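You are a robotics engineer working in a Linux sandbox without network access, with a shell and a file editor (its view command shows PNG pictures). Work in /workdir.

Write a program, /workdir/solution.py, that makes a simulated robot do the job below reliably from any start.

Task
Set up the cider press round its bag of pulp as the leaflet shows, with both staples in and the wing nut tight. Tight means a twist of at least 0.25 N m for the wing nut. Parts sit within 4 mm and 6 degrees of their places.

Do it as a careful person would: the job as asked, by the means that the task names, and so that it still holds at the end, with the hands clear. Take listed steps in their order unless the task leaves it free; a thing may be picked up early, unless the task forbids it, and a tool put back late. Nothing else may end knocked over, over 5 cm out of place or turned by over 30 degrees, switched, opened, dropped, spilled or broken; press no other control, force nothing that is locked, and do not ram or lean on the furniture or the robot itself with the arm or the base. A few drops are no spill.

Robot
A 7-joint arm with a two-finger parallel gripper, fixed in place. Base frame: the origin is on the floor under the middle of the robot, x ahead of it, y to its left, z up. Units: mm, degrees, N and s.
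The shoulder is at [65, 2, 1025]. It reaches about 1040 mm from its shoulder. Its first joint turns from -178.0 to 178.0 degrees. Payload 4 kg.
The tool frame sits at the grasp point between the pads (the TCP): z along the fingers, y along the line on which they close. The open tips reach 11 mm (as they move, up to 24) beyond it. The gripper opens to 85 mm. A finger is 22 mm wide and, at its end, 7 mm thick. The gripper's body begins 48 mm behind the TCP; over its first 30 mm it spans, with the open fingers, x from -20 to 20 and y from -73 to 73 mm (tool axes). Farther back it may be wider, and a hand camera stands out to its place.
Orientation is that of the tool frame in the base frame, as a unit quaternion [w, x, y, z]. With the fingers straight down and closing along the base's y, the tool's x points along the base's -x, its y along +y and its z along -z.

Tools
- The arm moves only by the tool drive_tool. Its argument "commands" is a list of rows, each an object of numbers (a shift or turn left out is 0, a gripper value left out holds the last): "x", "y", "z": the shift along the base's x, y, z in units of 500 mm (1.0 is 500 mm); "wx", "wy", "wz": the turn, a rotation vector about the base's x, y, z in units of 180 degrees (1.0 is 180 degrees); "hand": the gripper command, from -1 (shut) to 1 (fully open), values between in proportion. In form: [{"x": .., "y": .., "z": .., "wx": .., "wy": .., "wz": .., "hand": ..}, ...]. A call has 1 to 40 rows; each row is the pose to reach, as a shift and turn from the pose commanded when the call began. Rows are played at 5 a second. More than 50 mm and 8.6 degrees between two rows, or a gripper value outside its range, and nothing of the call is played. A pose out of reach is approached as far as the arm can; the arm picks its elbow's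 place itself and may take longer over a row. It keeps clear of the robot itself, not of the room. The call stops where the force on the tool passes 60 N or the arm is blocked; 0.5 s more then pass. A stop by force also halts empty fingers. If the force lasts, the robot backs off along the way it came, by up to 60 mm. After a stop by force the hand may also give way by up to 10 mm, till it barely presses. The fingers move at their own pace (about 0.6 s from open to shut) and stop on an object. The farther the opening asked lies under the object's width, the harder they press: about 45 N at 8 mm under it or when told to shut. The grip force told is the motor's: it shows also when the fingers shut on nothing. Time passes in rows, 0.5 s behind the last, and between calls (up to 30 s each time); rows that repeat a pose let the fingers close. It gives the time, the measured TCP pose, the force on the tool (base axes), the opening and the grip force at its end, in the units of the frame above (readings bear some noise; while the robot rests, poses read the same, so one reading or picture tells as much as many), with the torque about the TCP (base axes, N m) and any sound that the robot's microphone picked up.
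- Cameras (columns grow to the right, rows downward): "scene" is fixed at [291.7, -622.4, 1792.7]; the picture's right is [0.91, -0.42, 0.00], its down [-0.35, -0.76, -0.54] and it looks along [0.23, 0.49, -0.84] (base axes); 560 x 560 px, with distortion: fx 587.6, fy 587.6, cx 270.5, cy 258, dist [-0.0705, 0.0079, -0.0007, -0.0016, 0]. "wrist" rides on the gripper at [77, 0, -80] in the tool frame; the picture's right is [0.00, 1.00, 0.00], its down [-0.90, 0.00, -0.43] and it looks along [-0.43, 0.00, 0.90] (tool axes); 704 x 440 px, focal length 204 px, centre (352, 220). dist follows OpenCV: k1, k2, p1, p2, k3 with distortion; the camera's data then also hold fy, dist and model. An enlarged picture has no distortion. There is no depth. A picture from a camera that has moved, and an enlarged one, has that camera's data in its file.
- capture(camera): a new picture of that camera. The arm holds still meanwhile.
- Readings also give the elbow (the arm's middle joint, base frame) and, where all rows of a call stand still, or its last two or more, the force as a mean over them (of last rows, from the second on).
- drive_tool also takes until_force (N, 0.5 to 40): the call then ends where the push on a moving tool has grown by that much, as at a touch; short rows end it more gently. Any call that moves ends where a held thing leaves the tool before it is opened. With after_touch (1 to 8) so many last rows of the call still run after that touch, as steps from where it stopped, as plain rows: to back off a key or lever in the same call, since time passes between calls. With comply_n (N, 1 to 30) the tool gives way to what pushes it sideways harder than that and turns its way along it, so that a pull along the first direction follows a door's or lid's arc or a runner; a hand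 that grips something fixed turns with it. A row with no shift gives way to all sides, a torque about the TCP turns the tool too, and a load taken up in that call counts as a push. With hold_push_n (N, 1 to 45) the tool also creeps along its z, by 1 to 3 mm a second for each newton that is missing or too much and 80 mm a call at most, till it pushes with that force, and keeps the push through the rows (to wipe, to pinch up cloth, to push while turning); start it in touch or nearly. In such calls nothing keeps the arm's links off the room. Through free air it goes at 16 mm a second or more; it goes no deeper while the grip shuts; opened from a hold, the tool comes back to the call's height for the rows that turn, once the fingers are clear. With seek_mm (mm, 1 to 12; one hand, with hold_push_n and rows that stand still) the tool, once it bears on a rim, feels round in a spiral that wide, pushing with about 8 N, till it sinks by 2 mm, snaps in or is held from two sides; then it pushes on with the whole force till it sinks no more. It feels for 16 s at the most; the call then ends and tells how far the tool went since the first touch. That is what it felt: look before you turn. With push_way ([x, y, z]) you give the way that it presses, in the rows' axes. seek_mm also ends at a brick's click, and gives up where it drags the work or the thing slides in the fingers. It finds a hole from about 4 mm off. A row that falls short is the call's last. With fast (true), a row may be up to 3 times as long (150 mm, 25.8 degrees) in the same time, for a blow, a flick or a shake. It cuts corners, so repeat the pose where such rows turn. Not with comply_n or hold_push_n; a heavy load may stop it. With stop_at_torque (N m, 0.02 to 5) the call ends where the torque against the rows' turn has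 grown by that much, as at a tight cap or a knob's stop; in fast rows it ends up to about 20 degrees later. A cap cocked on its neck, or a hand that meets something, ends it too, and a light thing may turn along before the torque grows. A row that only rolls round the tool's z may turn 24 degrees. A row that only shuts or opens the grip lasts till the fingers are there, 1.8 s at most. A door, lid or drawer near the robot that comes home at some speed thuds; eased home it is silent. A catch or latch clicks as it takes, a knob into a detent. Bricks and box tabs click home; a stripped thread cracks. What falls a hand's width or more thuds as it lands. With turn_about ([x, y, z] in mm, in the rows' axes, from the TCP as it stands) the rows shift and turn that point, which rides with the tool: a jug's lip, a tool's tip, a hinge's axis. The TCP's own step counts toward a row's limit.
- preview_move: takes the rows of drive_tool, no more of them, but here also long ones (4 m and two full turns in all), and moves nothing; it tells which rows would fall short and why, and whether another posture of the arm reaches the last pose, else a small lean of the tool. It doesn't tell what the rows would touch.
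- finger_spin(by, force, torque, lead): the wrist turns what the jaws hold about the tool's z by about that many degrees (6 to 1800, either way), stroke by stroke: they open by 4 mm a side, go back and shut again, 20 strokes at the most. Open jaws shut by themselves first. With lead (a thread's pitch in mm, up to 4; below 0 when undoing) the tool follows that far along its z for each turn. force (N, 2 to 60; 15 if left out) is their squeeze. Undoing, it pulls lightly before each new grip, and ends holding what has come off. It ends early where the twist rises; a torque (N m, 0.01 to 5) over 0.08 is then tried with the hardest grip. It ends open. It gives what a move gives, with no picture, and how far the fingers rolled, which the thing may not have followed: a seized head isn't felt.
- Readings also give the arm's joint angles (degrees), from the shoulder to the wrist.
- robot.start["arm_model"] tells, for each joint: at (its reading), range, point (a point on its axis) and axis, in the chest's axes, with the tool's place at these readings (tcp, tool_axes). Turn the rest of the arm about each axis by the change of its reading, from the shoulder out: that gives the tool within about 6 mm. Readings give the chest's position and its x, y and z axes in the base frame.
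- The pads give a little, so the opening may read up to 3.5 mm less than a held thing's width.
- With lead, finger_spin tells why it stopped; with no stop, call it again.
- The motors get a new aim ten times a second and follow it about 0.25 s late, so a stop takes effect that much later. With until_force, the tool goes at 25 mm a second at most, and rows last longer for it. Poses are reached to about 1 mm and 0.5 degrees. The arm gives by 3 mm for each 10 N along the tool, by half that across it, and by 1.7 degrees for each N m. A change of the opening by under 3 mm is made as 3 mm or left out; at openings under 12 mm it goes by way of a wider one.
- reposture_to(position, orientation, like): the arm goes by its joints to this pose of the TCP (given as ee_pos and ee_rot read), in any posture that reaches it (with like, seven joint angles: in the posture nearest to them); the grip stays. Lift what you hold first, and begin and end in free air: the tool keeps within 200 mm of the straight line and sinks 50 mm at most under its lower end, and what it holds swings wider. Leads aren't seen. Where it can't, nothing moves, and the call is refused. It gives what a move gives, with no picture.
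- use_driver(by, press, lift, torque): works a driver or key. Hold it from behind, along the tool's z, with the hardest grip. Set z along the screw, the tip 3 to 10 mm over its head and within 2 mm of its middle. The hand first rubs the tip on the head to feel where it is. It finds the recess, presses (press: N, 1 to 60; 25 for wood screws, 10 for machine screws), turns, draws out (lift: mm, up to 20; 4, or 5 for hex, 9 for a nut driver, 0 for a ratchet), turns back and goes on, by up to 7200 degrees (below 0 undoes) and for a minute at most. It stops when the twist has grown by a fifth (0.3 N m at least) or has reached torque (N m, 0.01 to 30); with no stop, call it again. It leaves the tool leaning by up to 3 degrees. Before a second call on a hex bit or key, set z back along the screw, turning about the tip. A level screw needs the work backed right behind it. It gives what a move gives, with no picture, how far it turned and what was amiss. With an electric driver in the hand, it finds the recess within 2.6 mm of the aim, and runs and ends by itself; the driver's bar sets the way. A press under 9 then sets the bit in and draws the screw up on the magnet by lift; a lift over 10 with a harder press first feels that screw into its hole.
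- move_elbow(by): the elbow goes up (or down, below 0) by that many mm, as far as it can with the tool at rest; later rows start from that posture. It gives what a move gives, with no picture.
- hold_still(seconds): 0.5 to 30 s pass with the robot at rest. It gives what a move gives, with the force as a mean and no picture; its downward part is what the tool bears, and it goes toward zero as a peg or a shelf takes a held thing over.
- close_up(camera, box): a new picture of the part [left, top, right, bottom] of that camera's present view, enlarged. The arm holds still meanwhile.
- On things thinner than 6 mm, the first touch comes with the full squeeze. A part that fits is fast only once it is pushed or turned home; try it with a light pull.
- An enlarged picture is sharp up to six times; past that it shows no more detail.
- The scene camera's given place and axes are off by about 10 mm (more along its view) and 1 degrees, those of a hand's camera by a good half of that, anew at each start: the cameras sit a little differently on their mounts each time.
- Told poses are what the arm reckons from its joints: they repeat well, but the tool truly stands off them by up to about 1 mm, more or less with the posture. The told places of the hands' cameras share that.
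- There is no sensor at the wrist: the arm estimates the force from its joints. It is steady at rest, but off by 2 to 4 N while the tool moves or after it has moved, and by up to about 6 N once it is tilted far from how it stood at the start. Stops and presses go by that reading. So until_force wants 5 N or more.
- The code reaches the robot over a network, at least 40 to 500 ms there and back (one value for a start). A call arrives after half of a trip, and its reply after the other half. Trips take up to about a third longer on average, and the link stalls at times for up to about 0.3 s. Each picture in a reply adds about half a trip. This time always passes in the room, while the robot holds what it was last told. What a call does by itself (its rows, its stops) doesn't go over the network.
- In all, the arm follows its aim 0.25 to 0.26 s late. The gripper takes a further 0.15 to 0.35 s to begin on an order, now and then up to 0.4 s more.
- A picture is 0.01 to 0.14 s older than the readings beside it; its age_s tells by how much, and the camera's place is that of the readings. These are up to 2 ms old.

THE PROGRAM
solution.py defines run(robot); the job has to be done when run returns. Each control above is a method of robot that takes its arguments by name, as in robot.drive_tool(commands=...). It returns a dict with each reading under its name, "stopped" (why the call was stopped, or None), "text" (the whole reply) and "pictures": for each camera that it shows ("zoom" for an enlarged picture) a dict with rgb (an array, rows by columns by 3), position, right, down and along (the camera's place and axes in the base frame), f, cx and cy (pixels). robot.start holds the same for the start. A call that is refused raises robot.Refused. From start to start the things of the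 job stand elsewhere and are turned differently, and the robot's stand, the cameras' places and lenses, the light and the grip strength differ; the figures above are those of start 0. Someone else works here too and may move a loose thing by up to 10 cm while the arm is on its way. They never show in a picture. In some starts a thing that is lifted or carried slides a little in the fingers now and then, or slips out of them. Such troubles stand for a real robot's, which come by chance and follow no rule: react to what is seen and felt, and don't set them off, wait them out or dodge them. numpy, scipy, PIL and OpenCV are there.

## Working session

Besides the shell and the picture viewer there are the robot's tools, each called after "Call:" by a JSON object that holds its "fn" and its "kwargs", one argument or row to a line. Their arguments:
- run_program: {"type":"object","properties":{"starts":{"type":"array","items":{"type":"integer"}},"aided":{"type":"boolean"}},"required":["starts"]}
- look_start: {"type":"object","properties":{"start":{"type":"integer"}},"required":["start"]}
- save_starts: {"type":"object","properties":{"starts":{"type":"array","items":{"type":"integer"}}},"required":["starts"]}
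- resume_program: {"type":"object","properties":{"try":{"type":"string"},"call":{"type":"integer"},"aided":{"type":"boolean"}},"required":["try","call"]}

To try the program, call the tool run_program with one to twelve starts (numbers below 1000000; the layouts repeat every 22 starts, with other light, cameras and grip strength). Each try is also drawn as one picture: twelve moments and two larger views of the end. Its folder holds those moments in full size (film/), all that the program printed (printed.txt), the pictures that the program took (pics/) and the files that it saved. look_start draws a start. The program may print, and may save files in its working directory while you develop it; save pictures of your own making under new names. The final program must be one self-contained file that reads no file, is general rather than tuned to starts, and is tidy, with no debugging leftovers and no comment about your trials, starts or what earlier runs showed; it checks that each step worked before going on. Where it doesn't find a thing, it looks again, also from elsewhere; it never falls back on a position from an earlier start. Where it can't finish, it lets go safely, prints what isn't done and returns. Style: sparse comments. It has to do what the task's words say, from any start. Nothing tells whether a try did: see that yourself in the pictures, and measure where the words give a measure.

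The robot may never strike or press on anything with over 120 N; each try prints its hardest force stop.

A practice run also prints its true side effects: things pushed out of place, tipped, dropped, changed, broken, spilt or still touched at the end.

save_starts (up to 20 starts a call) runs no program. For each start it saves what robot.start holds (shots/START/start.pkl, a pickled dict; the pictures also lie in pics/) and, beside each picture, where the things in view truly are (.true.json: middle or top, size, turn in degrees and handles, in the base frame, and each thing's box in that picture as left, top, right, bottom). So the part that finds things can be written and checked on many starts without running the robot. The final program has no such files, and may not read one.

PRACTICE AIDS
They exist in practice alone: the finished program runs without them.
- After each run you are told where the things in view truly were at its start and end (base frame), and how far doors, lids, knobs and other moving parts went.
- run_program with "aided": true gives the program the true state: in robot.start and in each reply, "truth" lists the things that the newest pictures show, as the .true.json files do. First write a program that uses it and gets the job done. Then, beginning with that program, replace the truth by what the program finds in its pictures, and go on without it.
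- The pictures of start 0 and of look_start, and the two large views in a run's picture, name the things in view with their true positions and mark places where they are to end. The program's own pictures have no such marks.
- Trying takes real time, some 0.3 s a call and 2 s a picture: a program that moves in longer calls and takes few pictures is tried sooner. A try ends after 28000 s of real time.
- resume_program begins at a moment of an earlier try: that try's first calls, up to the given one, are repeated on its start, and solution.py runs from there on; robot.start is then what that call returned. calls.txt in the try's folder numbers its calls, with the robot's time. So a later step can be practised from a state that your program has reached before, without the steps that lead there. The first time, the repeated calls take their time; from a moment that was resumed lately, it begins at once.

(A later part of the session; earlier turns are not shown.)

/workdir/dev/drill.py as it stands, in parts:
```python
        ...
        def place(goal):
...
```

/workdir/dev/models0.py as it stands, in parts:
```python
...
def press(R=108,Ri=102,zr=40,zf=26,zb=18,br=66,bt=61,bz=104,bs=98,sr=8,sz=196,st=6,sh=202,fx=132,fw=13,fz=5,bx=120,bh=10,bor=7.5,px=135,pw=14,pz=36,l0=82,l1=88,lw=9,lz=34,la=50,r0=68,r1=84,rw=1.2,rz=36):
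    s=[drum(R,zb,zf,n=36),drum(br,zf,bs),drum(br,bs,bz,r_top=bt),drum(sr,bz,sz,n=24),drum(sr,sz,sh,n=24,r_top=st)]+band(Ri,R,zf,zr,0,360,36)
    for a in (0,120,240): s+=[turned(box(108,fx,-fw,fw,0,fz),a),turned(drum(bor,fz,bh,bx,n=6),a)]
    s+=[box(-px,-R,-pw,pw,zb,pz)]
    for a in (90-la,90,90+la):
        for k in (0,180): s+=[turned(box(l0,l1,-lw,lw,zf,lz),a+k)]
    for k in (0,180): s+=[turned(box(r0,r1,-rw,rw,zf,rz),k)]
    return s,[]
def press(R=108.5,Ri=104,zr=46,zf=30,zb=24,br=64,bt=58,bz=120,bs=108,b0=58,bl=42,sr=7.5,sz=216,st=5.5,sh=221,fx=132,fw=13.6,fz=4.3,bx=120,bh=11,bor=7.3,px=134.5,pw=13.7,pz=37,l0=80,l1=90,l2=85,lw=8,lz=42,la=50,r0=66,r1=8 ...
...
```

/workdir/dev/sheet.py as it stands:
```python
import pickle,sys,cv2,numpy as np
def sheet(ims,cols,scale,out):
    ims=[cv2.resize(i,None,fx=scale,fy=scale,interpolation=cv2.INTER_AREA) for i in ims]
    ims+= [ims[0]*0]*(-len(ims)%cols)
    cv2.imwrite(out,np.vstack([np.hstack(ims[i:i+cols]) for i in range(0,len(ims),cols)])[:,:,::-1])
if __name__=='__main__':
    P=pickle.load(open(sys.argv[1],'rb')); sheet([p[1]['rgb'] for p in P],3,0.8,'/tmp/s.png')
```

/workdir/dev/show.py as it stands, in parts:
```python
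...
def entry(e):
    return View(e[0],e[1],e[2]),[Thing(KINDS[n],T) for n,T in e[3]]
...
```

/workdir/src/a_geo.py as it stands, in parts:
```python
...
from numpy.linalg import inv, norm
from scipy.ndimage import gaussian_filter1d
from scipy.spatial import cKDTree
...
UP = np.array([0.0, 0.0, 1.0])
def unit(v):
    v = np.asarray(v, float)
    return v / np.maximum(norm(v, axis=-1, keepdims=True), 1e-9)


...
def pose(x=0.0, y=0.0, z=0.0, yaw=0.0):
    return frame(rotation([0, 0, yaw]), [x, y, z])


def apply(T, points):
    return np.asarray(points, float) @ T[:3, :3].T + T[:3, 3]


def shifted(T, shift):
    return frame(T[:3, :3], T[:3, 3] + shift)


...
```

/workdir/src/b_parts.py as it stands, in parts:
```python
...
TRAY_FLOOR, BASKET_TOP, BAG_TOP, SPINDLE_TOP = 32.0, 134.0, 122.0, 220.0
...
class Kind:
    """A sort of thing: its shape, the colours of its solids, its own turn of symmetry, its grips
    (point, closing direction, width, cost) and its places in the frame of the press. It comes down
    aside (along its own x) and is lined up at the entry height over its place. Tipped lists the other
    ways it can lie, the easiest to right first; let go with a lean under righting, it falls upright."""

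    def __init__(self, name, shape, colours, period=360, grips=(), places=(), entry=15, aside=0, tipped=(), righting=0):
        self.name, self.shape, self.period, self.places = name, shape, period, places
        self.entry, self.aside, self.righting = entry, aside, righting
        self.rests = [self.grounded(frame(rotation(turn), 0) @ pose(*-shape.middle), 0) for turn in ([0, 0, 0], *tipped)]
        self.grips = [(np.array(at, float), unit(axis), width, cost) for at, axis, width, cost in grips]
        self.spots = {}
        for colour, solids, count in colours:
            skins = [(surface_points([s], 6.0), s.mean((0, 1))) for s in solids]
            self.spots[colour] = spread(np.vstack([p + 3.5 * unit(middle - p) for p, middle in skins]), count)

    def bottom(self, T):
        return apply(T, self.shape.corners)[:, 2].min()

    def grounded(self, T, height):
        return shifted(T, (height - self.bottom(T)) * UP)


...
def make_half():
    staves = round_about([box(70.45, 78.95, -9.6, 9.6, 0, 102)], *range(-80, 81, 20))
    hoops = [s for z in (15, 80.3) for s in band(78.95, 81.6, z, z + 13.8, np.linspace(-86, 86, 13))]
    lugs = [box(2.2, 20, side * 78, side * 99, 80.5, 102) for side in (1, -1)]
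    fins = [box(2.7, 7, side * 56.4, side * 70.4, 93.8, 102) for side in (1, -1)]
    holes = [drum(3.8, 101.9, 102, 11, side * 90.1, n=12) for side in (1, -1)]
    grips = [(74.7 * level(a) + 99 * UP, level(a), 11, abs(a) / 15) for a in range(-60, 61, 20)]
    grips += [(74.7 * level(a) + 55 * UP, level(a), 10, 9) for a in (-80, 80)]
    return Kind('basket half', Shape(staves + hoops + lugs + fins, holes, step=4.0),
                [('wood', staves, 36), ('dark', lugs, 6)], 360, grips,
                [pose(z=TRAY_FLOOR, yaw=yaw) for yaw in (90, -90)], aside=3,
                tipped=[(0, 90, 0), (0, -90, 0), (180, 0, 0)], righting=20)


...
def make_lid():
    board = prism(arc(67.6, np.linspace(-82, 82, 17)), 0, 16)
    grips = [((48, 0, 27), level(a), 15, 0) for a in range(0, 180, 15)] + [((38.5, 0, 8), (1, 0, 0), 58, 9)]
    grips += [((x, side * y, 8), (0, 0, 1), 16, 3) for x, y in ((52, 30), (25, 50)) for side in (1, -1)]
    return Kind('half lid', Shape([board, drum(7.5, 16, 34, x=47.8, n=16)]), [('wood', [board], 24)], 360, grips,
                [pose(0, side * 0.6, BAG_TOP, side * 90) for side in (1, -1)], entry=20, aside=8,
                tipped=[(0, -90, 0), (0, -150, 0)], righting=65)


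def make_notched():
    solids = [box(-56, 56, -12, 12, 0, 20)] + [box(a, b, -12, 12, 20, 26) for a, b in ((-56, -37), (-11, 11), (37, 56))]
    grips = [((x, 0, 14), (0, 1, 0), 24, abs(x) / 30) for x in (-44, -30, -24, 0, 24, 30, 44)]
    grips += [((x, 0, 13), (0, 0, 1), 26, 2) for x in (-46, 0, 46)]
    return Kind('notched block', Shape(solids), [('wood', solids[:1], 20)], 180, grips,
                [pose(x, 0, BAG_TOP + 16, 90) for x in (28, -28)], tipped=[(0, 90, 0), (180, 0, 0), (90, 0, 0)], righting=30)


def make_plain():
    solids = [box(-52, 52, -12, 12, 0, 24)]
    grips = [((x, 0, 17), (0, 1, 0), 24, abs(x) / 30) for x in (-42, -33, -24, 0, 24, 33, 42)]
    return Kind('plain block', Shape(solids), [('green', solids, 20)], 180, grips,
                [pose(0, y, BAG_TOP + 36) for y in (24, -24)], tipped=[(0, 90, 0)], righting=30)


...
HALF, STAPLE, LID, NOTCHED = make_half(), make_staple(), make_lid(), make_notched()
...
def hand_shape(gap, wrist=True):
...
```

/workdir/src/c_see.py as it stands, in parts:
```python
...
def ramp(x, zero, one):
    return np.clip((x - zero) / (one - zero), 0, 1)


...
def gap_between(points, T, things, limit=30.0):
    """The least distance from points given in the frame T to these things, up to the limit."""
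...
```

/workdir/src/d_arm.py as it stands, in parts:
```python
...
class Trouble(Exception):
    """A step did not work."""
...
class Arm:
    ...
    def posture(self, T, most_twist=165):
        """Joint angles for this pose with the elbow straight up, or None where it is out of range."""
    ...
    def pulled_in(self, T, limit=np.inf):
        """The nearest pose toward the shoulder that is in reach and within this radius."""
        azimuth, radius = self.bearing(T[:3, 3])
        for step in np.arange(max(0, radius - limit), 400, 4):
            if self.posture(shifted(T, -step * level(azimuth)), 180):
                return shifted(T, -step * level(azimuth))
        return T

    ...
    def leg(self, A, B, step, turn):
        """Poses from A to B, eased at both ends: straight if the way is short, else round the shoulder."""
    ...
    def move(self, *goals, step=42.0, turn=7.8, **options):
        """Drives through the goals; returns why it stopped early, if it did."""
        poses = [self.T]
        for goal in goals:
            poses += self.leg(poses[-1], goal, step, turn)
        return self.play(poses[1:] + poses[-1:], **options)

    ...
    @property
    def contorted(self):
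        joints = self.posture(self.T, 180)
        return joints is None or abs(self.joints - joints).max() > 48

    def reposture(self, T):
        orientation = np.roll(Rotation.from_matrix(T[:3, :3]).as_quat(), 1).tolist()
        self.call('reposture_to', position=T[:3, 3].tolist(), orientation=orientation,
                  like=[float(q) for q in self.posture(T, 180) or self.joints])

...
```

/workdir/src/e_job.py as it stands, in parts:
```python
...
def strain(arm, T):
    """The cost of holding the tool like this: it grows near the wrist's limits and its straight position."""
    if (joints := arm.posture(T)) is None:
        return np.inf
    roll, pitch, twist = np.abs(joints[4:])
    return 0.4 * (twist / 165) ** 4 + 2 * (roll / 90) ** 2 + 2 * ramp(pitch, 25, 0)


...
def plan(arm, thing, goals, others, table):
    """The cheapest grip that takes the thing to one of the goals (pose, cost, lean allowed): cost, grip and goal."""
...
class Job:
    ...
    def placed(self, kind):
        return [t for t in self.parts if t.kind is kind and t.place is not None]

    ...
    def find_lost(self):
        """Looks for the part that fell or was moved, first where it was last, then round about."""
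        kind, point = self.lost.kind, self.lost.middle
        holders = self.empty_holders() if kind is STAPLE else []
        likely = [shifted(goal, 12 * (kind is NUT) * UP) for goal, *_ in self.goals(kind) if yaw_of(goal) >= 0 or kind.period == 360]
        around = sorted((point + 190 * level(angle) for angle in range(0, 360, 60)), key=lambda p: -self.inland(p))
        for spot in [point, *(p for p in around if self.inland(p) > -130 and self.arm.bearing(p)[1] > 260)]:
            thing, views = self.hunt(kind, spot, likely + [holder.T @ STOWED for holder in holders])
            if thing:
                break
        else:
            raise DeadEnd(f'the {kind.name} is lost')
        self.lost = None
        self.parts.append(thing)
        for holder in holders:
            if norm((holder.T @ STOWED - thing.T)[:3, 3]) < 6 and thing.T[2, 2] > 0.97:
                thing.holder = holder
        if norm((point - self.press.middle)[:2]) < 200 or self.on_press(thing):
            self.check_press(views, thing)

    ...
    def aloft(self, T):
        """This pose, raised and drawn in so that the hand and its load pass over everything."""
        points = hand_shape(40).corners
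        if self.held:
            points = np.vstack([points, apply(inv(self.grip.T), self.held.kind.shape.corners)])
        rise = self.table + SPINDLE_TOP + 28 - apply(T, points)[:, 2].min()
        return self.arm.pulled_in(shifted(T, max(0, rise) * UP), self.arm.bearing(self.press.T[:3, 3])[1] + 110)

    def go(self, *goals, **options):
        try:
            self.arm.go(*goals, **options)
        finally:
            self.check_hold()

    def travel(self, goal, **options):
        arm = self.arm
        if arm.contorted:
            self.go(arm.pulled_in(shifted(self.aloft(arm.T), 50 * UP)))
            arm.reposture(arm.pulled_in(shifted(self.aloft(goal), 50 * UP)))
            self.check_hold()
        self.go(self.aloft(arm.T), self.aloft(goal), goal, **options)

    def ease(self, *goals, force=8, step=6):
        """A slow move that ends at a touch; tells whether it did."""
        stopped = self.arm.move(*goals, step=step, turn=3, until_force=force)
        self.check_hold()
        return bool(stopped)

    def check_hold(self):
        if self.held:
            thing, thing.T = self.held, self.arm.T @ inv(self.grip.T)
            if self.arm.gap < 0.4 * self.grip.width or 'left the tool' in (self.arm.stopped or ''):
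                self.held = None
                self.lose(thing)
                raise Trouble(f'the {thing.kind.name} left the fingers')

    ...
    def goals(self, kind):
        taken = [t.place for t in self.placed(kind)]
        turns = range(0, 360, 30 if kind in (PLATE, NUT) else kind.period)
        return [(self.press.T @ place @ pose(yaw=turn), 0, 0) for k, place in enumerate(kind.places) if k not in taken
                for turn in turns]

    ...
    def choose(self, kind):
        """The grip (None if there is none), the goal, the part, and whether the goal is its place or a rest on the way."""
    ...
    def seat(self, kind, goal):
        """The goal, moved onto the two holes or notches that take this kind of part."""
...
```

```bash
cd /workdir/src; sed -n 400,760p e_job.py
```

```text
        """Free poses in which the part can lie that way, among the spots where parts have been seen to stand."""
        kind, others = thing.kind, self.others(thing)
        if kind is STAPLE and lie == 0:
            return [(holder.T @ STOWED @ pose(yaw=yaw), 0, 0) for holder in self.empty_holders() for yaw in (0, 180)]
        azimuth, spots = self.arm.bearing(self.press.T[:3, 3])[0], []
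        column = np.linspace([0, 0, 10], [0, 0, 130], 7)
        for radius, turn in itertools.product(range(420, 680, 25), range(-60, 61, 3)):
            spot = pose(*(self.arm.shoulder + radius * level(azimuth + turn))[:2], self.table)
            inside = self.inland(spot[:3, 3])
            if inside > 0:
                spots.append((norm(spot[:2, 3] - thing.middle[:2]) / 1000 + abs(radius - 540) / 300
                              - gap_between(column, spot, others, 85) / 20 - min(inside, 40) / 40, spot))
        spots.sort(key=lambda s: s[0])
        rests = [(spot @ pose(yaw=yaw) @ kind.rests[lie], cost - spots[0][0], 0 if lie else kind.righting)
                 for cost, spot in spots[:13:4] for yaw in range(0, 360, 45)]
        return [rest for rest in rests if gap_between(kind.shape.skin, rest[0], others) > 8]

    def next_move(self, thing):
        """The best way to bring a part on: to its place if it is upright, else to a better way of lying."""
        goals = [(rest, cost + 2 * REGRIP_COST * (lie > 0), lean) for lie in range(thing.lie)
                 for rest, cost, lean in self.rests(thing, lie)]
        cost, grip, goal = plan(self.arm, thing, goals if thing.lie else self.goals(thing.kind), self.others(thing), self.table)
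        if thing.kind is NUT and not thing.lie and grip and grip.cost > 0:
            return np.inf, None, None
        return cost, grip, goal

    def relay(self, thing):
        """A move to a rest from which the part is easier to take."""
        rests, others = self.rests(thing, thing.lie), self.others(thing)
        for _ in range(8):
            cost, grip, rest = plan(self.arm, thing, rests, others, self.table)
            if grip is None:
                break
            before, thing.T = thing.T, rest
            onward, thing.T = self.next_move(thing)[0], before
            if onward < (np.inf if thing.lie else 3.5):
                return cost + REGRIP_COST, grip, rest
            rests = [r for r in rests if norm(r[0] - rest) > 0.1]
        return np.inf, None, None

    def choose(self, kind):
        """The grip (None if there is none), the goal, the part, and whether the goal is its place or a rest on the way."""
        above = [t for t in self.parts if self.on_press(t) and STEPS.index(t.kind) > STEPS.index(kind) and kind is not STAPLE]
        if above:
            thing = max(above, key=lambda t: t.middle[2])
            thing.place = None
            cost, grip, rest = plan(self.arm, thing, self.rests(thing, 0), self.others(thing), self.table)
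            options = [(cost, grip, rest, thing, False)]
        else:
            things = [t for t in self.loose(kind) if self.on_press(t)] or self.loose(kind)
            options = [(*self.next_move(t), t, t.lie == 0) for t in things]
            if all(cost > (REGRIP_COST if final else 1e3) for cost, *_, final in options):
                options += [(*self.relay(t), t, False) for t in things if not t.holder]
        if not options:
            raise Trouble(f'no {kind.name} is in sight')
        return min(options, key=lambda o: o[0])[1:]

    # ---- taking and setting down

    def nudge(self, thing):
        """Pushes a part that cannot be gripped where it lies toward free room, with the shut fingers."""
        arm, others, skin, pushes = self.arm, self.others(thing), thing.kind.shape.skin, []
        azimuth, height = arm.bearing(thing.middle)[0], thing.kind.bottom(thing.T)
        points = apply(thing.T, skin) - thing.middle
        for way in map(level, range(0, 360, 20)):
            rooms = [gap_between(skin, shifted(thing.T, far * way + 2 * UP), others, 45) for far in (0, 15, 35, 60)]
            end = thing.middle + 60 * way
            if min(rooms) < min(rooms[0], 3) - 1 or self.inland(end) < min(self.inland(thing.middle), 0):
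                continue
            behind = thing.middle + way * ((points[abs(points @ np.cross(UP, way)) < 12] @ way).min() - 18)
            for sideways, inward, twist in itertools.product((0, 30, -30), (0, -25, -45, 25), range(-90, 90, 45)):
                R = arm.from_polar(azimuth, 0, 0, sideways, inward, twist)[:3, :3]
                T = frame(R, behind - fingertip(0) * R[:, 2])
                T = shifted(T, (2.5 - off_table(T, 0, height)) * UP)
                cost = abs(arm.bearing(end)[1] - 540) / 4 - rooms[-1] + np.hypot(sideways, inward) / 4
                pushes.append((cost + strain(arm, T) + strain(arm, shifted(T, 75 * way)), T, way))
        for cost, T, way in sorted(pushes, key=lambda p: p[0]):
            way_in = np.outer((0, 20, 45, 80), -T[:3, 2])
            if (cost < np.inf and room_for_hand(arm, T, 0, [thing], way_in) > 1.5
                    and room_for_hand(arm, T, 0, others, [*way_in, *np.outer((25, 50, 75), way)]) > 3):
                break
        else:
            raise DeadEnd(f'the {thing.kind.name} is out of reach')
        self.travel(arm.pulled_in(shifted(T, way_in[-1])), gap=0)
        self.lose(thing)
        if not self.ease(T) or norm((T - arm.T)[:3, 3]) < 3:
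            self.ease(shifted(arm.T, 75 * way), force=12)
        self.go(shifted(arm.T, 4 * UP - 6 * way), arm.pulled_in(shifted(arm.T, way_in[-1])), step=12)

    def grasp(self, thing, grip):
        """Brings the fingers round the part, looking twice on the way, and shuts them."""
        arm, mark = self.arm, thing.holder or thing
        freedom = ON_TABLE if self.lies_flat(mark) else ON_PRESS
        for near in (False, True):
            view, before = self.look(mark.bounds(15 if near else 40)), mark.middle
            if confirm(mark, [view], self.others(mark, thing), freedom) < FOUND or near and norm(mark.middle - before) > 6:
                raise Trouble(f'the {thing.kind.name} is not where it was')
            if thing.holder:
                thing.T = mark.T @ STOWED @ pose(yaw=180 * (thing.T[:3, 0] @ mark.T[:3, 0] < 0))
            T = thing.T @ grip.T
            if not near:
                self.go(shifted(T, -70 * T[:3, 2]))
            if norm((T - arm.T)[:3, 3]) > 1.2 and self.ease(T, force=10) and norm((T - arm.T)[:3, 3]) > 3:
                raise Trouble(f'the fingers met something by the {thing.kind.name}')
        if abs(arm.fingers(0) - grip.width + 1) > 5:
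            raise Trouble(f'the fingers did not close on the {thing.kind.name}')

    def take(self, thing, grip):
        arm, T, self.grip = self.arm, thing.T @ grip.T, grip
        self.travel(arm.pulled_in(shifted(T, -95 * T[:3, 2])), gap=grip.opening)
        try:
            self.grasp(thing, grip)
        except Trouble:
            self.lose(thing)
            raise
        grip.T = inv(thing.T) @ arm.T
        self.held, self.origin = thing, thing.T
        seated = thing.holder or self.on_press(thing) and thing.lie == 0
        shift = np.zeros(3) if seated else way_out(thing, self.others(thing))
        T, thing.holder = shifted(arm.T, shift), None
        if shift.any():
            self.ease(shifted(arm.T, 3 * UP), shifted(T, 3 * UP), force=15)
        self.go(arm.pulled_in(shifted(T, 50 * UP)), arm.pulled_in(shifted(T, (120 if thing.kind is HALF else 60) * UP)), step=15)

    def inspect_hold(self, points=()):
        """Measures how the thing sits in the fingers; returns the view."""
        thing = self.held
        view = self.look([*thing.bounds(15), *points])
        thing.T = view.tool @ inv(self.grip.T)
        if fit_held(thing, view) < 0.4:
            raise Trouble(f'the {thing.kind.name} is not seen in the fingers')
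        self.grip.T = inv(thing.T) @ view.tool
        return view

    def seat(self, kind, goal):
        """The goal, moved onto the two holes or notches that take this kind of part."""
        if kind is STAPLE:
            points = np.array([apply(half.T, [11, y, 102]) for half in self.placed(HALF) for y in (-90.1, 90.1)])
        elif kind is PLAIN:
            points = np.array([apply(block.T, [x, 0, 20]) for block in self.placed(NOTCHED) for x in (-24, 24)])
        else:
            return goal
        one, two = points[np.argsort(norm(points - goal[:3, 3], axis=1))[:2]]
        askew = wrap(np.degrees(np.arctan2(*(one - two)[1::-1])) - yaw_of(goal), 180)
        return pose(*(one + two)[:2] / 2, goal[2, 3], yaw_of(goal) + askew * (0.5 if kind is STAPLE else 0.8))

    def bring(self, goal):
        """Lines the held part up over its place; returns the shift by which the press is seen from there."""
        arm, kind = self.arm, self.held.kind
        aside = kind.aside * goal[:3, 0]
        self.travel(self.aloft(shifted(goal @ self.grip.T, aside)))
        self.inspect_hold()
        if room_to_let_go(arm, goal @ self.grip.T, self.grip.width - 3, self.others(self.held), self.table) < -3:
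            raise Trouble(f'the {kind.name} sits badly in the fingers')
        entry = shifted(self.seat(kind, goal) @ self.grip.T, aside + kind.entry * UP)
        self.go(self.aloft(entry), step=15)
        if self.ease(entry, step=8):
            raise Trouble(f'the {kind.name} met something on its way down')
        view = self.inspect_hold(apply(goal, drum(70, 0, 0, n=8)[0]))
        shift = self.drift(view)
        for block in self.placed(NOTCHED) if kind is PLAIN else ():
            self.refit(block, [view], shift)
        return shift

    def lower(self, goal):
        """Lets the held part down to this pose, feeling for the way in where it catches."""
        arm, kind, T = self.arm, self.held.kind, goal @ self.grip.T
        slack = 8 if kind is STAPLE else 3
        self.ease(shifted(T, kind.entry * UP), shifted(T, -(slack + 2) * UP), force=7, step=2.5)
        for aside in np.outer((1, -1, 2, -2) if kind is PLAIN else (0,), goal[:3, 1]):
            high = arm.T[2, 3] - T[2, 3]
            if high < slack:
                return
            if kind in (STAPLE, PLATE):
                arm.play([arm.T] * 3, hold_push_n=12, seek_mm=5, push_way=[0, 0, -1])
                self.check_hold()
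            elif kind is PLAIN:
                self.go(shifted(arm.T, 7 * UP), shifted(T, (high + 7) * UP + aside))
                self.ease(shifted(T, aside - 5 * UP), force=7, step=2.5)
        if arm.T[2, 3] > T[2, 3] + slack:
            raise Trouble(f'the {kind.name} did not go down into its place')

    def square_up(self, goal):
        """Draws both notched blocks into line with the plain block that sits in their notches."""
        T = goal @ self.grip.T
        T[2, 3] = self.arm.T[2, 3] + 1.5
        stops = [shifted(T, aside * goal[:3, 1]) for aside in (2.5, 2.5, -1, -1, 0, 0)]
        self.ease(*stops, shifted(T, -5 * UP), force=7, step=1.5)

    def set_in_place(self, goal):
        thing, kind = self.held, self.held.kind
        shift = self.bring(goal)
        seat = self.seat(kind, goal)
        if kind is NUT:
            self.screw_down(shifted(seat, shift) @ self.grip.T)
            self.release()
            thing.place = 0
            return
        self.lower(shifted(seat, shift))
        if kind is PLAIN and not self.placed(PLAIN):
            self.square_up(shifted(seat := goal, shift))
        self.release()
        thing.T = seat
        self.check_press([self.look(apply(self.press.T, drum(105, 120, 180).reshape(-1, 3)))], thing)
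        if thing.place is None:
            raise Trouble(f'the {kind.name} is not in its place')

    def set_aside(self, rest):
        arm, thing, kind = self.arm, self.held, self.held.kind
        holder = next((t for t in self.empty_holders() if norm((t.T @ STOWED - rest)[:3, 3]) < 5), None)
        self.travel(arm.pulled_in(shifted(rest @ self.grip.T, 70 * UP)))
        if holder:
            self.inspect_hold()
            self.ease(shifted(rest @ self.grip.T, kind.entry * UP))
            before = holder.T
            confirm(holder, [self.inspect_hold(holder.bounds(10))], self.others(holder))
            self.lower(rest := holder.T @ inv(before) @ rest)
        else:
            try:
                self.inspect_hold()
            except Trouble:
                thing.T = arm.T @ inv(self.grip.T)
            T = rest @ self.grip.T
            self.ease(shifted(T, 25 * UP), shifted(T, -8 * UP), force=7, step=4)
        standing = angle_between(rest[:3, 2], UP) < 1
        self.release(UP if standing else -arm.T[:3, 2])
        thing.T, thing.holder = rest, holder
        if not standing:
            self.lose(thing)

    def release(self, way=UP):
        arm, self.held = self.arm, None
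        arm.fingers(max(self.grip.width + 7, 15))
        self.go(shifted(arm.T, 25 * way), step=8)
        self.go(arm.pulled_in(shifted(arm.T, 60 * way)))

    # ---- the wing nut

    def screw_down(self, seated):
        """Sets the nut on the spindle and runs it down in half turns till it is tight."""
        arm, heights = self.arm, []
        self.ease(shifted(seated, NUT.entry * UP), seated, force=6, step=2)
        for _ in range(40):
            by = max(arm.polar(arm.T)[5] + 90, 30)
            stopped = arm.move(turned(arm.T, -by / 2 * UP), turned(arm.T, -by * UP), hold_push_n=6, stop_at_torque=0.3)
            self.check_hold()
            heights.append(arm.T[2, 3] - seated[2, 3])
            if stopped and heights[-1] < 5 and self.tighten():
                return
            if len(heights) > 5 and heights[-1] > heights[-6] - 2:
                break
            if arm.polar(arm.T)[5] < -20:
                self.regrip_nut()
        raise Trouble('the wing nut does not run down the spindle')

    def regrip_nut(self):
        arm, T = self.arm, self.arm.T
        above = shifted(T, 42 * UP)
        arm.fingers(50)
        arm.go(above, turned(above, 90 * UP), turned(above, 180 * UP))
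        self.ease(turned(T, 180 * UP))
        arm.fingers(0)
        self.check_hold()

    def tighten(self):
        """Turns on by small steps, letting the fingers come up against the wings; tells whether the nut is tight."""
        arm = self.arm
        while abs(arm.joints[6]) < 165 and arm.polar(arm.T)[5] > -170:
            if arm.play([turned(arm.T, -angle * UP) for angle in (1, 2, 3, 4, 4)]):
                break
            if arm.torque[2] > TIGHT and arm.resting_torque()[2] > TIGHT:
                return True
        return False

    # ---- the whole job

    def back_off(self):
        """Leaves whatever went wrong the way the hand came."""
        arm = self.arm
        if not self.held and self.grip:
            arm.fingers(max(arm.gap, self.grip.opening))
        if arm.T[2, 3] < self.aloft(arm.T)[2, 3] - 10:
            if self.held:
                self.ease(arm.pulled_in(shifted(arm.T, 60 * UP)), force=20, step=12)
            else:
                arm.move(arm.pulled_in(shifted(arm.T, -70 * arm.T[:3, 2])), step=12)

    def put_down(self):
        """Sets the held part on a free spot or, failing that, back where it was taken from."""
        if thing := self.held:
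            rests = [(cost + crowding(room_to_let_go(self.arm, rest @ self.grip.T, self.grip.width, self.others(thing),
                                                     self.table), 7), rest)
                     for lie in {0, Thing(thing.kind, self.origin).lie} for rest, cost, _ in self.rests(thing, lie)
                     if leaning(thing.kind, rest, self.grip, 0, self.table)]
            self.set_aside(min([(1e3, self.origin), *rests], key=lambda r: r[0])[1])

    def advance(self, kind, failures):
        """Makes one move toward having a part of this kind in its place."""
        goal, self.goal = self.goal, None
        if self.held and goal is not None:
            return self.set_in_place(goal)
        self.put_down()
        if self.lost:
            return self.find_lost()
        if not self.loose(kind):
            self.find_holders() if kind is STAPLE else self.survey((9, -9, 0)[failures % 3])
        grip, goal, thing, final = self.choose(kind)
        if grip is None:
            return self.nudge(thing)
        self.goal = goal if final else None
        self.take(thing, grip)
        self.set_in_place(goal) if final else self.set_aside(goal)

    def work(self):
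        """Fits part after part, trying afresh after every trouble."""
        left, failures, moves = len(STEPS), 0, 0
        while self.to_do():
            if len(self.to_do()) < left:
                left, failures, moves, self.repairs = len(self.to_do()), 0, 0, 0
            if (moves := moves + 1) > 40:
                raise DeadEnd('it takes too many moves')
            try:
                self.advance(self.to_do()[0], failures)
            except Trouble as trouble:
                if isinstance(trouble, DeadEnd) or (failures := failures + 1) > 12:
                    raise
                with contextlib.suppress(Trouble):
                    self.back_off()

    def withdraw(self):
        """Lets go of whatever is held, on a free spot if it can, and lifts the hand clear."""
        for step in (self.back_off, self.put_down, self.let_go, self.rise):
            with contextlib.suppress(Trouble):
                step()

    def let_go(self):
        if self.held:
            self.ease(shifted(self.arm.T, (self.table - self.arm.T[2, 3]) * UP))
            self.release()

    def rise(self):
        self.go(self.aloft(self.arm.T))


def run(robot):
    job = Job(robot)
    try:
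        job.find_press()
        job.survey()
        job.find_holders()
        job.work()
        job.rise()
    except Trouble as why:
        if job.press:
            job.withdraw()
        print(f'Stopped: {why}. Not fitted:', ', '.join(kind.name for kind in job.to_do()) or 'nothing')
```

```bash
cd /workdir/dev; cat build.py hook.py inject.py t_plan.py v.sh tr.sh; ls; ls /workdir /workdir/runs | tail -40
```

```text
import sys,glob
mods=sorted(glob.glob('/workdir/src/[a-e]_*.py'))
src=''.join(open(m).read() for m in mods)
open('/workdir/dev/sol.py','w').write(src)
if len(sys.argv)>1:
    open('/workdir/solution.py','w').write(src+''.join('\n\n'+open(f).read() for f in sys.argv[1:] if f!='final'))
import pickle as _pk, time as _tm, traceback as _tb, sys as _sys
_LINES = []; _print0 = print
def print(*a):
    _LINES.append(' '.join(map(str, a)))
np.set_printoptions(suppress=True, precision=1, linewidth=200)
_LOG = []; _JOB = []; _TRUTH = []
_KN = {'basket half': HALF, 'locking staple': STAPLE, 'half lid': LID, 'notched block': NOTCHED, 'plain block': PLAIN, 'pressure plate': PLATE, 'wing nut': NUT}
def _who():
    return '/'.join(f.name for f in _tb.extract_stack()[:-2] if f.name in Job.__dict__ and f.name not in ('look', '_w'))[-40:]
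def _state():
    j = _JOB[0]
    return [(t.kind.name, t.T.copy()) for t in j.others() if t is not None]
class _Robot:
    def __init__(s, r): s._r = r; s.start = r.start; s.Refused = r.Refused; s.n = 0
    def __getattr__(s, name):
        def call(**kw):
            if _LOG and _LOG[-1][3] is None: _LOG[-1][3] = _state(); _LOG[-1][2] = _JOB[0].mount
            rep = getattr(s._r, name)(**kw); s.n += 1
            if rep.get('pictures'):
                pic = dict(list(rep['pictures'].values())[0])
                _LOG.append([pic, _JOB[0].arm.gap, None, None, f'{s.n} {_who()}', rep.get('truth')])
                print(f'#{s.n} pic{len(_LOG) - 1} {_who()}')
            else:
                extra = {k: v for k, v in kw.items() if k not in ('commands', 'position', 'orientation', 'like')}
                lines = [l for l in rep['text'].split('\n') if not any(l.startswith(k) for k in ('time', 'ee_', 'contact_f', 'torque', 'finger_gap', 'gripper_f', 'joint a', 'elbow', 'chest', 'truth', 'joints allow', 'stopped in'))]
                print(f"#{s.n} t{rep['time']:.0f} {_who()} n{len(kw.get('commands', []))} {extra or ''} p{np.array(rep['ee_pos'])} F{np.array(rep['contact_force'])} M{rep['torque']} gap {rep['finger_gap']} gf {rep['gripper_force']} q{np.array(rep['joint angles']).round().astype(int)} {(rep['stopped'] or '')[:110]} {' '.join(lines)[:300]}")
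            return rep
        return call
_fit0 = fit
def fit(thing, views, others=(), freedom=ON_TABLE, axes=np.eye(3)):
    T0 = thing.T; m0 = thing.middle; q = _fit0(thing, views, others, freedom, axes)
    if _sys._getframe(1).f_code.co_name not in ('best', 'face_press', 'find_pads', 'settle') and _sys._getframe(2).f_code.co_name != 'candidates':
        print(f'   fit {thing.kind.name} {q:.2f} moved {(thing.middle - m0) @ axes} {rotvec(thing.T @ inv(T0)) @ axes} at {thing.middle} yaw {yaw_of(thing.T):.1f} tilt {angle_between(thing.T[:3, 2], UP):.1f}')
    return q
_drift0 = drift
def drift(*a):
    d = _drift0(*a); print('   drift', d); return d
_plan0 = plan
def plan(arm, thing, *a):
    t = _tm.process_time(); r = _plan0(arm, thing, *a)
    print(f'   plan {thing.kind.name} {thing.middle} cost {r[0]:.2f}', r[1] and (r[1].T[:3, 3], r[1].opening, arm.polar(thing.T @ r[1].T), arm.polar(r[2] @ r[1].T)), f'{_tm.process_time() - t:.1f}s'); return r
_best0 = Search.best
def _best(s, kind, *a, **k):
    r = _best0(s, kind, *a, **k); print(f'   search {kind.name} {r[0]:.2f}', r[1] and (r[1].middle, round(yaw_of(r[1].T), 1))); return r
Search.best = _best
_hb0 = Hunt.candidates
def _tru(kind):
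    return [(t['centre'], t['yaw'], t.get('tilt')) for t in (_LOG[-1][5] or []) if _KN.get(t['name']) is kind]
def _hb(s, kind, *a):
    t = _tm.process_time(); r = _hb0(s, kind, *a)
    print(f'   hunt {kind.name}', '; '.join(f'{q:.2f} {x.middle.round()} lie {x.lie}' for q, x in r[:3]), f'{_tm.process_time() - t:.0f}s', 'TRUE', _tru(kind)); return r
Hunt.candidates = _hb
_init0 = Job.__init__
def _init(s, robot):
    _JOB[:] = [s]; _init0(s, robot)
Job.__init__ = _init
_tinit = Trouble.__init__
def _ti(s, *a):
    print('!! TROUBLE', *a); _tinit(s, *a)
Trouble.__init__ = _ti
_run0 = run
def run(robot):
    _LOG.clear(); _LINES.clear(); t = _tm.process_time()
    try:
        _run0(_Robot(robot))
    except Exception:
        print('!! CRASH', _tb.format_exc()[-700:])
    finally:
        if _LOG and _LOG[-1][3] is None: _LOG[-1][3] = _state(); _LOG[-1][2] = _JOB[0].mount
        for e in _LOG: e[0]['rgb'] = cv2.imencode('.jpg', e[0]['rgb'], [1, 97])[1]
        _pk.dump(_LOG, open('log.pkl', 'wb'))
        j = _JOB[0]
        print('mount', j.mount[:3, 3], rotvec(j.mount), 'press', j.press and (j.press.T[:3, 3], yaw_of(j.press.T)), 'cpu', round(_tm.process_time() - t))
        open('log.txt', 'w').write('\n'.join(_LINES) + '\n')
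        n = 0; out = []
        for l in _LINES:
            if l.startswith('#'): n = l.split()[0]
            if l.startswith(('!!', 'Stopped')) and 'held thing left' not in l and 'INJECT' not in l: out.append(f"{n} {l.replace('!! TROUBLE the ', '')[:(48, 700)['CRASH' in l]]}")
        _print0("; ".join([o for o in out if "CRASH" in o] if "_drill" in globals() else out[:6] + out[6:][-2:]), f'[{len(out)} troubles]')
_P = {STAPLE: 0.7, NUT: 0.7, HALF: 0.15}
_ARMED = [None]; _DROPS = {}
_grasp0, _play0 = Job.grasp, Arm.play
def _grasp(s, thing, grip):
    _grasp0(s, thing, grip)
    if not hasattr(s, 'rng'): s.rng = np.random.default_rng(int(s.press.T[0, 3] * 1000) % 100000); _DROPS.clear()
    key = thing.kind.name, len(s.placed(thing.kind))
    _ARMED[0] = None
    if key not in _DROPS:
        _DROPS[key] = 0
        if s.rng.random() < _P.get(thing.kind, 0.35): _ARMED[0] = int(s.rng.integers(7, 30))
def _play(a, poses, gap=None, **options):
    j = _JOB[0]
    if _ARMED[0] is None or not j.held or options or gap is not None:
        return _play0(a, poses, gap, **options)
    if _ARMED[0] >= len(poses):
        _ARMED[0] -= len(poses); return _play0(a, poses)
    k, _ARMED[0] = _ARMED[0], None
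    poses = (poses + poses[-1:] * 4)[:k + 4]
    rows = [dict(zip(('x', 'y', 'z', 'wx', 'wy', 'wz'), np.r_[(T[:3, 3] - a.T[:3, 3]) / 500, rotvec(T @ inv(a.T)) / 180].tolist())) for T in poses]
    rows[k]['hand'] = float(np.clip((j.grip.width + 14) / 42.5 - 1, -1, 1))
    a.call('drive_tool', commands=rows); print('!! INJECT', j.held.kind.name, 'at', a.T[:3, 3].round())
    a.stopped = 'the held thing left the tool'; return a.stopped
Job.grasp, Arm.play = _grasp, _play
from sol import *
from lay import truth,to_thing
import pickle,sys,time
np.set_printoptions(suppress=True,precision=0,linewidth=160)
class R: pass
def world(s):
    r=R(); r.start=pickle.load(open(f'../shots/{s}/start.pkl','rb')); j=Job(r)
    j.parts=[x for x in map(to_thing,truth(s)) if x]
    st=[t for t in j.parts if t.kind is STAPLE]
    m=(st[0].middle+st[1].middle)/2; d=unit(st[0].middle-st[1].middle); n=np.array([d[1],-d[0],0]); n*=np.sign(n[0]); c=m+118*n
    j.press=Thing(PRESS,pose(c[0],c[1],740,np.degrees(np.arctan2(n[1],n[0]))))
    j.fixtures=[Thing(HOLDER,t.T@pose(z=-36)) for t in st]
    for t,h in zip(st,j.fixtures): t.holder=h
    for t in j.parts:
        if t.kind is not STAPLE: t.T[2,3]=740
    j.trodden=[t.middle[:2] for t in j.parts]
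    return j
if __name__=='__main__':
  for s in map(int,sys.argv[1:]):
    j=world(s); out=[]; t0=time.time()
    for kind in STEPS:
        for _ in range(3):
            try: grip,goal,thing,final=j.choose(kind)
            except Trouble as e:
                out.append(kind.name[:5]+' NONE'); final=True
                if not j.loose(kind): break
                thing=j.loose(kind)[0]; goal=j.goals(kind)[0][0]
            else:
                a=angle_between(grip.T[:3,2],-UP)
                if a>8.5 or not final or grip.cost>2.5: out.append(f'{kind.name[:5]} {grip.cost:.1f}/{a:.0f}'+('' if final else f' RELAY{goal[:2,3]}'))
            thing.T=goal
            if final: thing.place=int(np.argmin([norm((j.press.T @ place - goal)[:3] @ [*kind.shape.middle, 1]) for place in kind.places])); break
    print(s,' | '.join(out),round(time.time()-t0))
#!/bin/bash
# v.sh RUN FROM [TO]: short view of a run's prints
f=$(ls -d /workdir/runs/$1*|head -1)/log.txt
awk -v a=${2:-0} -v b=${3:-99999} '/^#/{n=substr($1,2)+0} n>=a&&n<=b' $f | sed -e 's/fit_part.//' -e 's/np.float64//g' -e 's/array//g' -e "s/until_force/uf/" -e 's/ mean force.*//' -e 's/stopped in row/STOP/' -e 's/the force on the tool changed.*/touch/' -e 's/  */ /g' -e 's/\[ /[/g' | cut -c1-${W:-210}
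#!/bin/bash
# tr.sh RUN FROM TO: troubles, hunts and plans only
f=$(ls -d /workdir/runs/$1*|head -1)/log.txt
awk -v a=${2:-0} -v b=${3:-99999} '/^#/{n=substr($1,2)+0} n>=a&&n<=b&&/^(!!|===|   hunt)/{print n, $0}' $f | grep -v "held thing left" | sed -e 's/!! TROUBLE the /! /' -e 's/  */ /g' -e 's/\[ /[/g' -e 's/\.0\b//g' -e 's/\. / /g' -e 's/\.\]/]/g' | cut -c1-${W:-200}
build.py
col.py
drill.py
exp2.py
explib.py
geo.py
hook.py
inject.py
kin.py
lay.py
m1.py
m2.py
m3.py
m5.py
m6.py
m7.py
measure.py
models0.py
mont.py
sheet.py
show.py
slides.py
sol.py
t_cal.py
t_col.py
t_half.py
t_hunt.py
t_kin.py
t_leaf.py
t_plan.py
t_press.py
t_surv.py
t_tip.py
tr.sh
v.sh
x_nut.py
x_survey.py
src
src_bak2
src_bak3
start0

/workdir/runs:
002_start3
004_start0
005_start0
006_start0
007_start7
008_start18
009_start0
009_start2
010_start1
011_start1
012_start1
013_start1
014_start1
015_start1
016_start0
016_start2
016_start3
016_start4
016_start5
016_start6
016_start7
016_start8
017_start1
017_start3
017_start4
017_start5
017_start6
017_start8
018_start0
018_start6
019_start0
019_start2
019_start7
019_start9
```

```bash
cd /workdir; rm -rf src_bak4; cp -r src src_bak4; cd src
python3 - <<'E'
import re
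def sub(f,a,b,n=1):
    s=open(f).read(); assert s.count(a)>=1,(f,a); assert n==0 or s.count(a)==n,(f,a,s.count(a)); open(f,'w').write(s.replace(a,b))
B='b_parts.py'; D='d_arm.py'; E='e_job.py'; C='c_see.py'
sub(B,'''(point, closing direction, width, cost) and its places in the frame of the press. It comes down
    aside (along its own x) and is lined up at the entry height over its place. Tipped lists the other
    ways it can lie, the easiest to right first; let go with a lean under righting, it falls upright."""''',
'''(point, closing direction, width, cost) and its places in the frame of the press. It arrives so far
    aside from the spindle, then nearer, and is lined up at the entry height over its place. Tipped lists the
    other ways it can lie, the easiest to right first; let go with a lean under righting, it falls upright."""''')
sub(B,'entry=15, aside=0, tipped','entry=15, aside=(0, 0), tipped')
sub(B,'aside=3,','aside=(50, 3),')
sub(B,'aside=8,','aside=(28, 8),')
sub(B,'''for x in (28, -28)], tipped=[(0, 90, 0), (180, 0, 0), (90, 0, 0)], righting=30)''','''for x in (28, -28)], aside=(22, 0),
                tipped=[(0, 90, 0), (180, 0, 0), (90, 0, 0)], righting=30)''')
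sub(B,'''for y in (24, -24)], tipped''','''for y in (24, -24)], aside=(22, 0), tipped''')
sub(D,'''    def contorted(self):
        joints = self.posture(self.T, 180)
        return joints is None or abs(self.joints - joints).max() > 48
''','''    def contortion(self):
        """How far the joints have strayed from the posture with the elbow up."""
        joints = self.posture(self.T, 180)
        return 180 if joints is None else abs(self.joints - joints).max()
''')
sub(E,'''    """The cost of holding the tool like this: it grows near the wrist's limits and its straight position."""
    if (joints := arm.posture(T)) is None:
        return np.inf
    roll, pitch, twist = np.abs(joints[4:])
    return 0.4 * (twist / 165) ** 4 + 2 * (roll / 90) ** 2 + 2 * ramp(pitch, 25, 0)
''','''    """The cost of holding the tool like this: it grows near the joints' limits and as the wrist gets straight."""
    if (joints := arm.posture(T)) is None:
        return np.inf
    bend, roll, pitch, twist = joints[3:]
    if bend > 124 or pitch < 8:
        return np.inf
    return 0.4 * (twist / 165) ** 4 + 2 * (roll / 90) ** 2 + 2 * ramp(pitch, 35, 8) + 2 * ramp(bend, 112, 124)
''')
sub(E,'''        if arm.contorted:
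            self.go(arm.pulled_in(shifted(self.aloft(arm.T), 50 * UP)))
            arm.reposture(arm.pulled_in(shifted(self.aloft(goal), 50 * UP)))
            self.check_hold()
        self.go(self.aloft(arm.T), self.aloft(goal), goal, **options)
''','''        if arm.contortion > 48:
            self.unwind(goal)
        self.go(self.aloft(arm.T), self.aloft(goal), goal, **options)

    def unwind(self, goal):
        arm = self.arm
        arm.move(arm.pulled_in(shifted(self.aloft(arm.T), 50 * UP)))
        arm.reposture(arm.pulled_in(shifted(self.aloft(goal), 50 * UP)))
        self.check_hold()

    def clear_height(self, T, margin):
        """The least height for the tool, at this spot and turn, from which on hand and load keep clear of everything."""
        points = np.vstack([hand_shape(round(self.grip.width)).skin, apply(inv(self.grip.T), self.held.kind.shape.skin)])
        T, others = shifted(T, (self.table - apply(T, points)[:, 2].min()) * UP), self.others(self.held)
        floor = 120 if len(self.placed(HALF)) + (self.held.kind is HALF) < 2 else 70
        rise = SPINDLE_TOP + 28
        while rise > floor and (room := gap_between(points, shifted(T, (rise - 6) * UP), others, 80) - margin) > 0:
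            rise -= max(room, 6)
        return T[2, 3] + max(rise, floor)

    def carry(self, goal):
        """Takes the held part to above this pose, no higher than the things on the way demand."""
        arm = self.arm
        if arm.contortion > 75:
            self.unwind(goal)
        route = [arm.T, *arm.leg(arm.T, goal, 30, 7.5)]
        needs = maximum_filter1d([self.clear_height(T, 20) for T in route], 3)
        needs[[0, -1]] = np.maximum(needs[[0, -1]], [arm.T[2, 3], goal[2, 3]])
        steps = np.arange(len(route))
        heights = (needs - 30 * abs(steps - steps[:, None])).max(1)
        self.go(*(arm.pulled_in(shifted(T, (z - T[2, 3]) * UP)) for T, z in zip(route, heights)), step=48, turn=8.3)
''')
sub('a_geo.py','import gaussian_filter1d','import gaussian_filter1d, maximum_filter1d')
sub(E,'''self.go(arm.pulled_in(shifted(T, 50 * UP)), arm.pulled_in(shifted(T, (120 if thing.kind is HALF else 60) * UP)), step=15)''',
'''self.go(arm.pulled_in(shifted(T, 50 * UP)), step=15)''')
sub(E,'''        aside = kind.aside * goal[:3, 0]
        self.travel(self.aloft(shifted(goal @ self.grip.T, aside)))
''','''        far, near = np.outer(kind.aside, unit((apply(goal, kind.shape.middle) - self.press.T[:3, 3]) * [1, 1, 0]))
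        self.carry(shifted(goal @ self.grip.T, far + kind.entry * UP))
''')
sub(E,'''        entry = shifted(self.seat(kind, goal) @ self.grip.T, aside + kind.entry * UP)
        self.go(self.aloft(entry), step=15)
        if self.ease(entry, step=8):
''','''        entry = shifted(self.seat(kind, goal) @ self.grip.T, near + kind.entry * UP)
        way_in = [shifted(entry, part * (far - near)) for part in (1, 0.5, 0)]
        rise = max(arm.T[2, 3], entry[2, 3], *(self.clear_height(T, 2) for T in way_in)) - entry[2, 3]
        if self.ease(shifted(way_in[0], rise * UP), shifted(entry, rise * UP), entry, step=8):
''')
sub(E,'''        self.travel(arm.pulled_in(shifted(rest @ self.grip.T, 70 * UP)))''','''        self.carry(shifted(rest @ self.grip.T, 50 * UP))''')
sub(E,'''        cost, grip, goal = plan(self.arm, thing, goals if thing.lie else self.goals(thing.kind), self.others(thing), self.table)
''','''        if thing.lie == 0:
            ways = [(norm(apply(goal, thing.kind.shape.middle) - thing.middle), goal) for goal in self.goals(thing.kind)]
            goals = [(goal, min(way - min(w for w, _ in ways), 60) / 120, 0) for way, goal in ways]
        cost, grip, goal = plan(self.arm, thing, goals, self.others(thing), self.table)
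''')
sub(E,'''        return [(self.press.T @ place @ pose(yaw=turn), 0, 0) for k, place in enumerate(kind.places) if k not in taken
                for turn in turns]''','''        return [self.press.T @ place @ pose(yaw=turn) for k, place in enumerate(kind.places) if k not in taken for turn in turns]''')
sub(E,'for goal, *_ in self.goals(kind) if','for goal in self.goals(kind) if')
E
cd ../dev; sed -i 's/j.goals(kind)\[0\]\[0\]/j.goals(kind)[0]/' t_plan.py
python3 - <<'E'
s=open('/workdir/dev/t_plan.py').read()
s=s.replace("""            try: grip,goal,thing,final=j.choose(kind)
""","""            try:
                grip,goal,thing,final=j.choose(kind)
                if grip is None: raise Trouble()
""")
open('/workdir/dev/t_plan.py','w').write(s)
E
python3 build.py hook.py; export OMP_NUM_THREADS=1; (python3 t_plan.py 0 1 2 3 4 5 6 7 8 9 10 > /tmp/p1 2>&1 &  python3 t_plan.py 11 12 13 14 15 16 17 18 19 20 21 > /tmp/p2 2>&1; wait); cat /tmp/p1 /tmp/p2
```

```text
0 press 2.4/24 | wing  1.6/16 RELAY[ 645. -326.] 7
1 notch 2.4/16 5
2 plain 7.0/18 | wing  5.2/32 RELAY[ 517. -297.] 6
3 half  1.6/16 | press 2.4/24 6
4 plain 7.8/25 | wing  2.8/8 RELAY[ 482. -345.] 15
5 notch 5.0/8 | wing  14.0/43 RELAY[ 529. -367.] 20
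6 half  1.6/16 | press 1.6/16 6
7  5
8  5
9 plain 10.2/18 | wing  5.2/32 RELAY[ 554. -285.] 9
10 baske 6.4/24 6
11  5
12 baske 5.6/16 | wing  0.8/8 RELAY[ 546. -343.] 6
13 wing  4.0/40 RELAY[ 585. -330.] 6
14 baske 4.8/8 | notch 9.6/18 6
15 wing  0.8/8 RELAY[ 542. -255.] 8
16 plain 3.0/16 5
17 press 1.6/16 6
18  5
19  8
20 plain 3.0/16 | wing  8.4/25 RELAY[ 558. -222.] 7
21  9
```

View /workdir/start0/pics/000_scene.png

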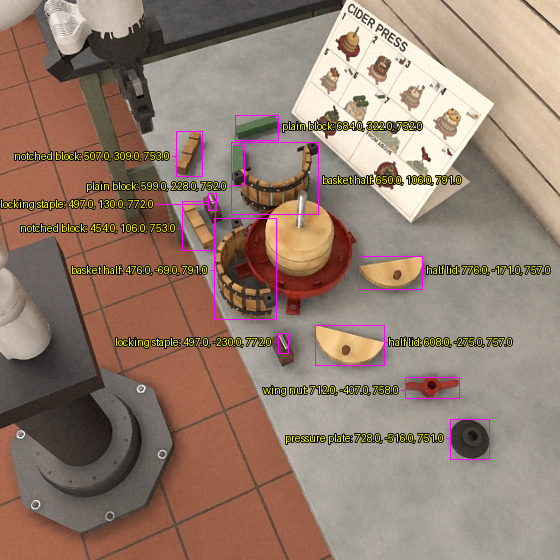

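```bash
cd /workdir/dev; cat t_hunt.py show.py; W=260 ./tr.sh 019_start2; W=260 ./tr.sh 019_start0 | head -30
```

```text
from show import *
import time
np.set_printoptions(suppress=True,precision=1,linewidth=160)
KN={'half':HALF,'staple':STAPLE,'lid':LID,'notched':NOTCHED,'plain':PLAIN,'plate':PLATE,'nut':NUT}
L=load(sys.argv[1]); kind=KN[sys.argv[2]]
for k in map(int,sys.argv[3:]):
    vs=[entry(L[i])[0] for i in range(k,k+3)]; known=entry(L[k])[1]; table=known[0].T[2,3]
    v=vs[0]; ray=v.T[:3,:3]@np.r_[(v.size/2-v.centre)/v.f,1]; c=v.eye+ray*(table-v.eye[2])/ray[2]
    t=time.time(); r=Hunt(vs,c,known).candidates(kind,[h.T@STOWED for h in known if h.kind is HOLDER and kind is STAPLE])
    print(k,'; '.join(f'{q:.2f} {x.middle.round()} lie {x.lie}' for q,x in r[:4]),f'{time.time()-t:.0f}s',[(t['centre'],t['tilt']) for t in L[k][5] or [] if sys.argv[2] in t['name']])
from sol import *
from sheet import sheet
import pickle,sys,glob
KINDS={k.name:k for k in (PRESS,HOLDER,LEAFLET,HALF,STAPLE,LID,NOTCHED,PLAIN,PLATE,NUT)}
def load(run):
    L=pickle.load(open(glob.glob(f'/workdir/runs/{run}*/log.pkl')[0],'rb'))
    for e in L:
        if e[0]['rgb'].ndim<3: e[0]['rgb']=cv2.imdecode(e[0]['rgb'],1)
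    return L
def entry(e):
    return View(e[0],e[1],e[2]),[Thing(KINDS[n],T) for n,T in e[3]]
if __name__=='__main__':
    L=load(sys.argv[1]); ims=[]; raw='raw' in sys.argv; ks=[int(a) for a in sys.argv[2:] if a!='raw']
    for k in ks:
        v,things=entry(L[k]); im=v.rgb.copy()
        for t in [] if raw else things:
            m=Match(t.kind.shape,t.T,v,1.0,[o for o in things if o is not t])
            for uv,met in zip(v.project(m.points),m.met): cv2.circle(im,tuple(int(round(a)) for a in uv),1,(0,255,0) if met else (255,0,255),-1)
        cv2.putText(im,f'{k}: {L[k][4]}',(5,20),0,.6,(255,255,0),2); ims.append(im)
    sheet(ims,*((3,.7) if len(ks)>4 else (2,.9) if len(ks)>1 else (1,1.3)),'/tmp/s.png')
53 !! INJECT basket half at [720 152 977]
53 ! basket half left the fingers
61 hunt basket half 0.31 [644 239 780] lie 1; 0.29 [641 215 777] lie 1; 0.27 [641 215 775] lie 1 22s TRUE [([615, 40, 823], 90, 0), ([642, 220, 780], -98, 90)]
73 hunt basket half 0.17 [621 79 921] lie 3; 0.15 [621 99 890] lie 1; 0.14 [566 80 907] lie 1 28s TRUE [([615, 40, 823], 90, 0), ([642, 220, 780], -98, 90)]
81 hunt basket half 0.07 [913 17 894] lie 2; 0.07 [898 42 896] lie 1; 0.06 [905 53 886] lie 1 22s TRUE [([615, 40, 823], 90, 0), ([642, 220, 780], -98, 90)]
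87 hunt basket half 0.37 [641 215 778] lie 1; 0.32 [642 217 779] lie 1; 0.31 [644 238 779] lie 1 26s TRUE [([615, 40, 823], 90, 0), ([642, 220, 780], -98, 90)]
105 hunt basket half 0.35 [641 215 778] lie 1; 0.27 [641 215 776] lie 1; 0.24 [644 238 785] lie 1 25s TRUE [([615, 40, 823], 90, 0), ([642, 220, 780], -98, 90)]
117 hunt basket half 0.03 [834 84 791] lie 0; 0.00 [974 178 1035] lie 0; 0.00 [965 196 1014] lie 0 16s TRUE [([615, 40, 823], 90, 0), ([642, 220, 780], -98, 90)]
123 hunt basket half 0.13 [651 236 791] lie 0; 0.11 [918 286 941] lie 1; 0.10 [908 262 939] lie 1 21s TRUE [([615, 40, 823], 90, 0), ([642, 220, 780], -98, 90)]
123 ! basket half is lost
102 !! INJECT staple at [609 59 1047]
102 ! staple left the fingers
109 hunt staple 0.34 [700 -44 884] lie 1; 0.31 [706 -50 870] lie 0; 0.30 [701 -53 903] lie 0 3s TRUE [([526, -50, 870], -90, 0), ([591, 66, 765], -169, 21)]
127 hunt staple 0.37 [732 -124 767] lie 0; 0.30 [706 -50 870] lie 0; 0.20 [575 18 863] lie 1 3s TRUE [([526, -50, 870], -90, 0), ([591, 66, 765], -169, 21)]
145 hunt staple 0.41 [856 40 793] lie 1; 0.31 [706 -50 870] lie 0; 0.30 [866 35 802] lie 0 2s TRUE [([526, -50, 870], -90, 0), ([591, 66, 765], -169, 21)]
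165 hunt staple 0.44 [818 220 763] lie 1; 0.40 [823 233 788] lie 1; 0.39 [827 233 800] lie 1 2s TRUE [([526, -50, 870], -90, 0), ([591, 66, 765], -169, 21)]
171 ! staple is out of reach
```

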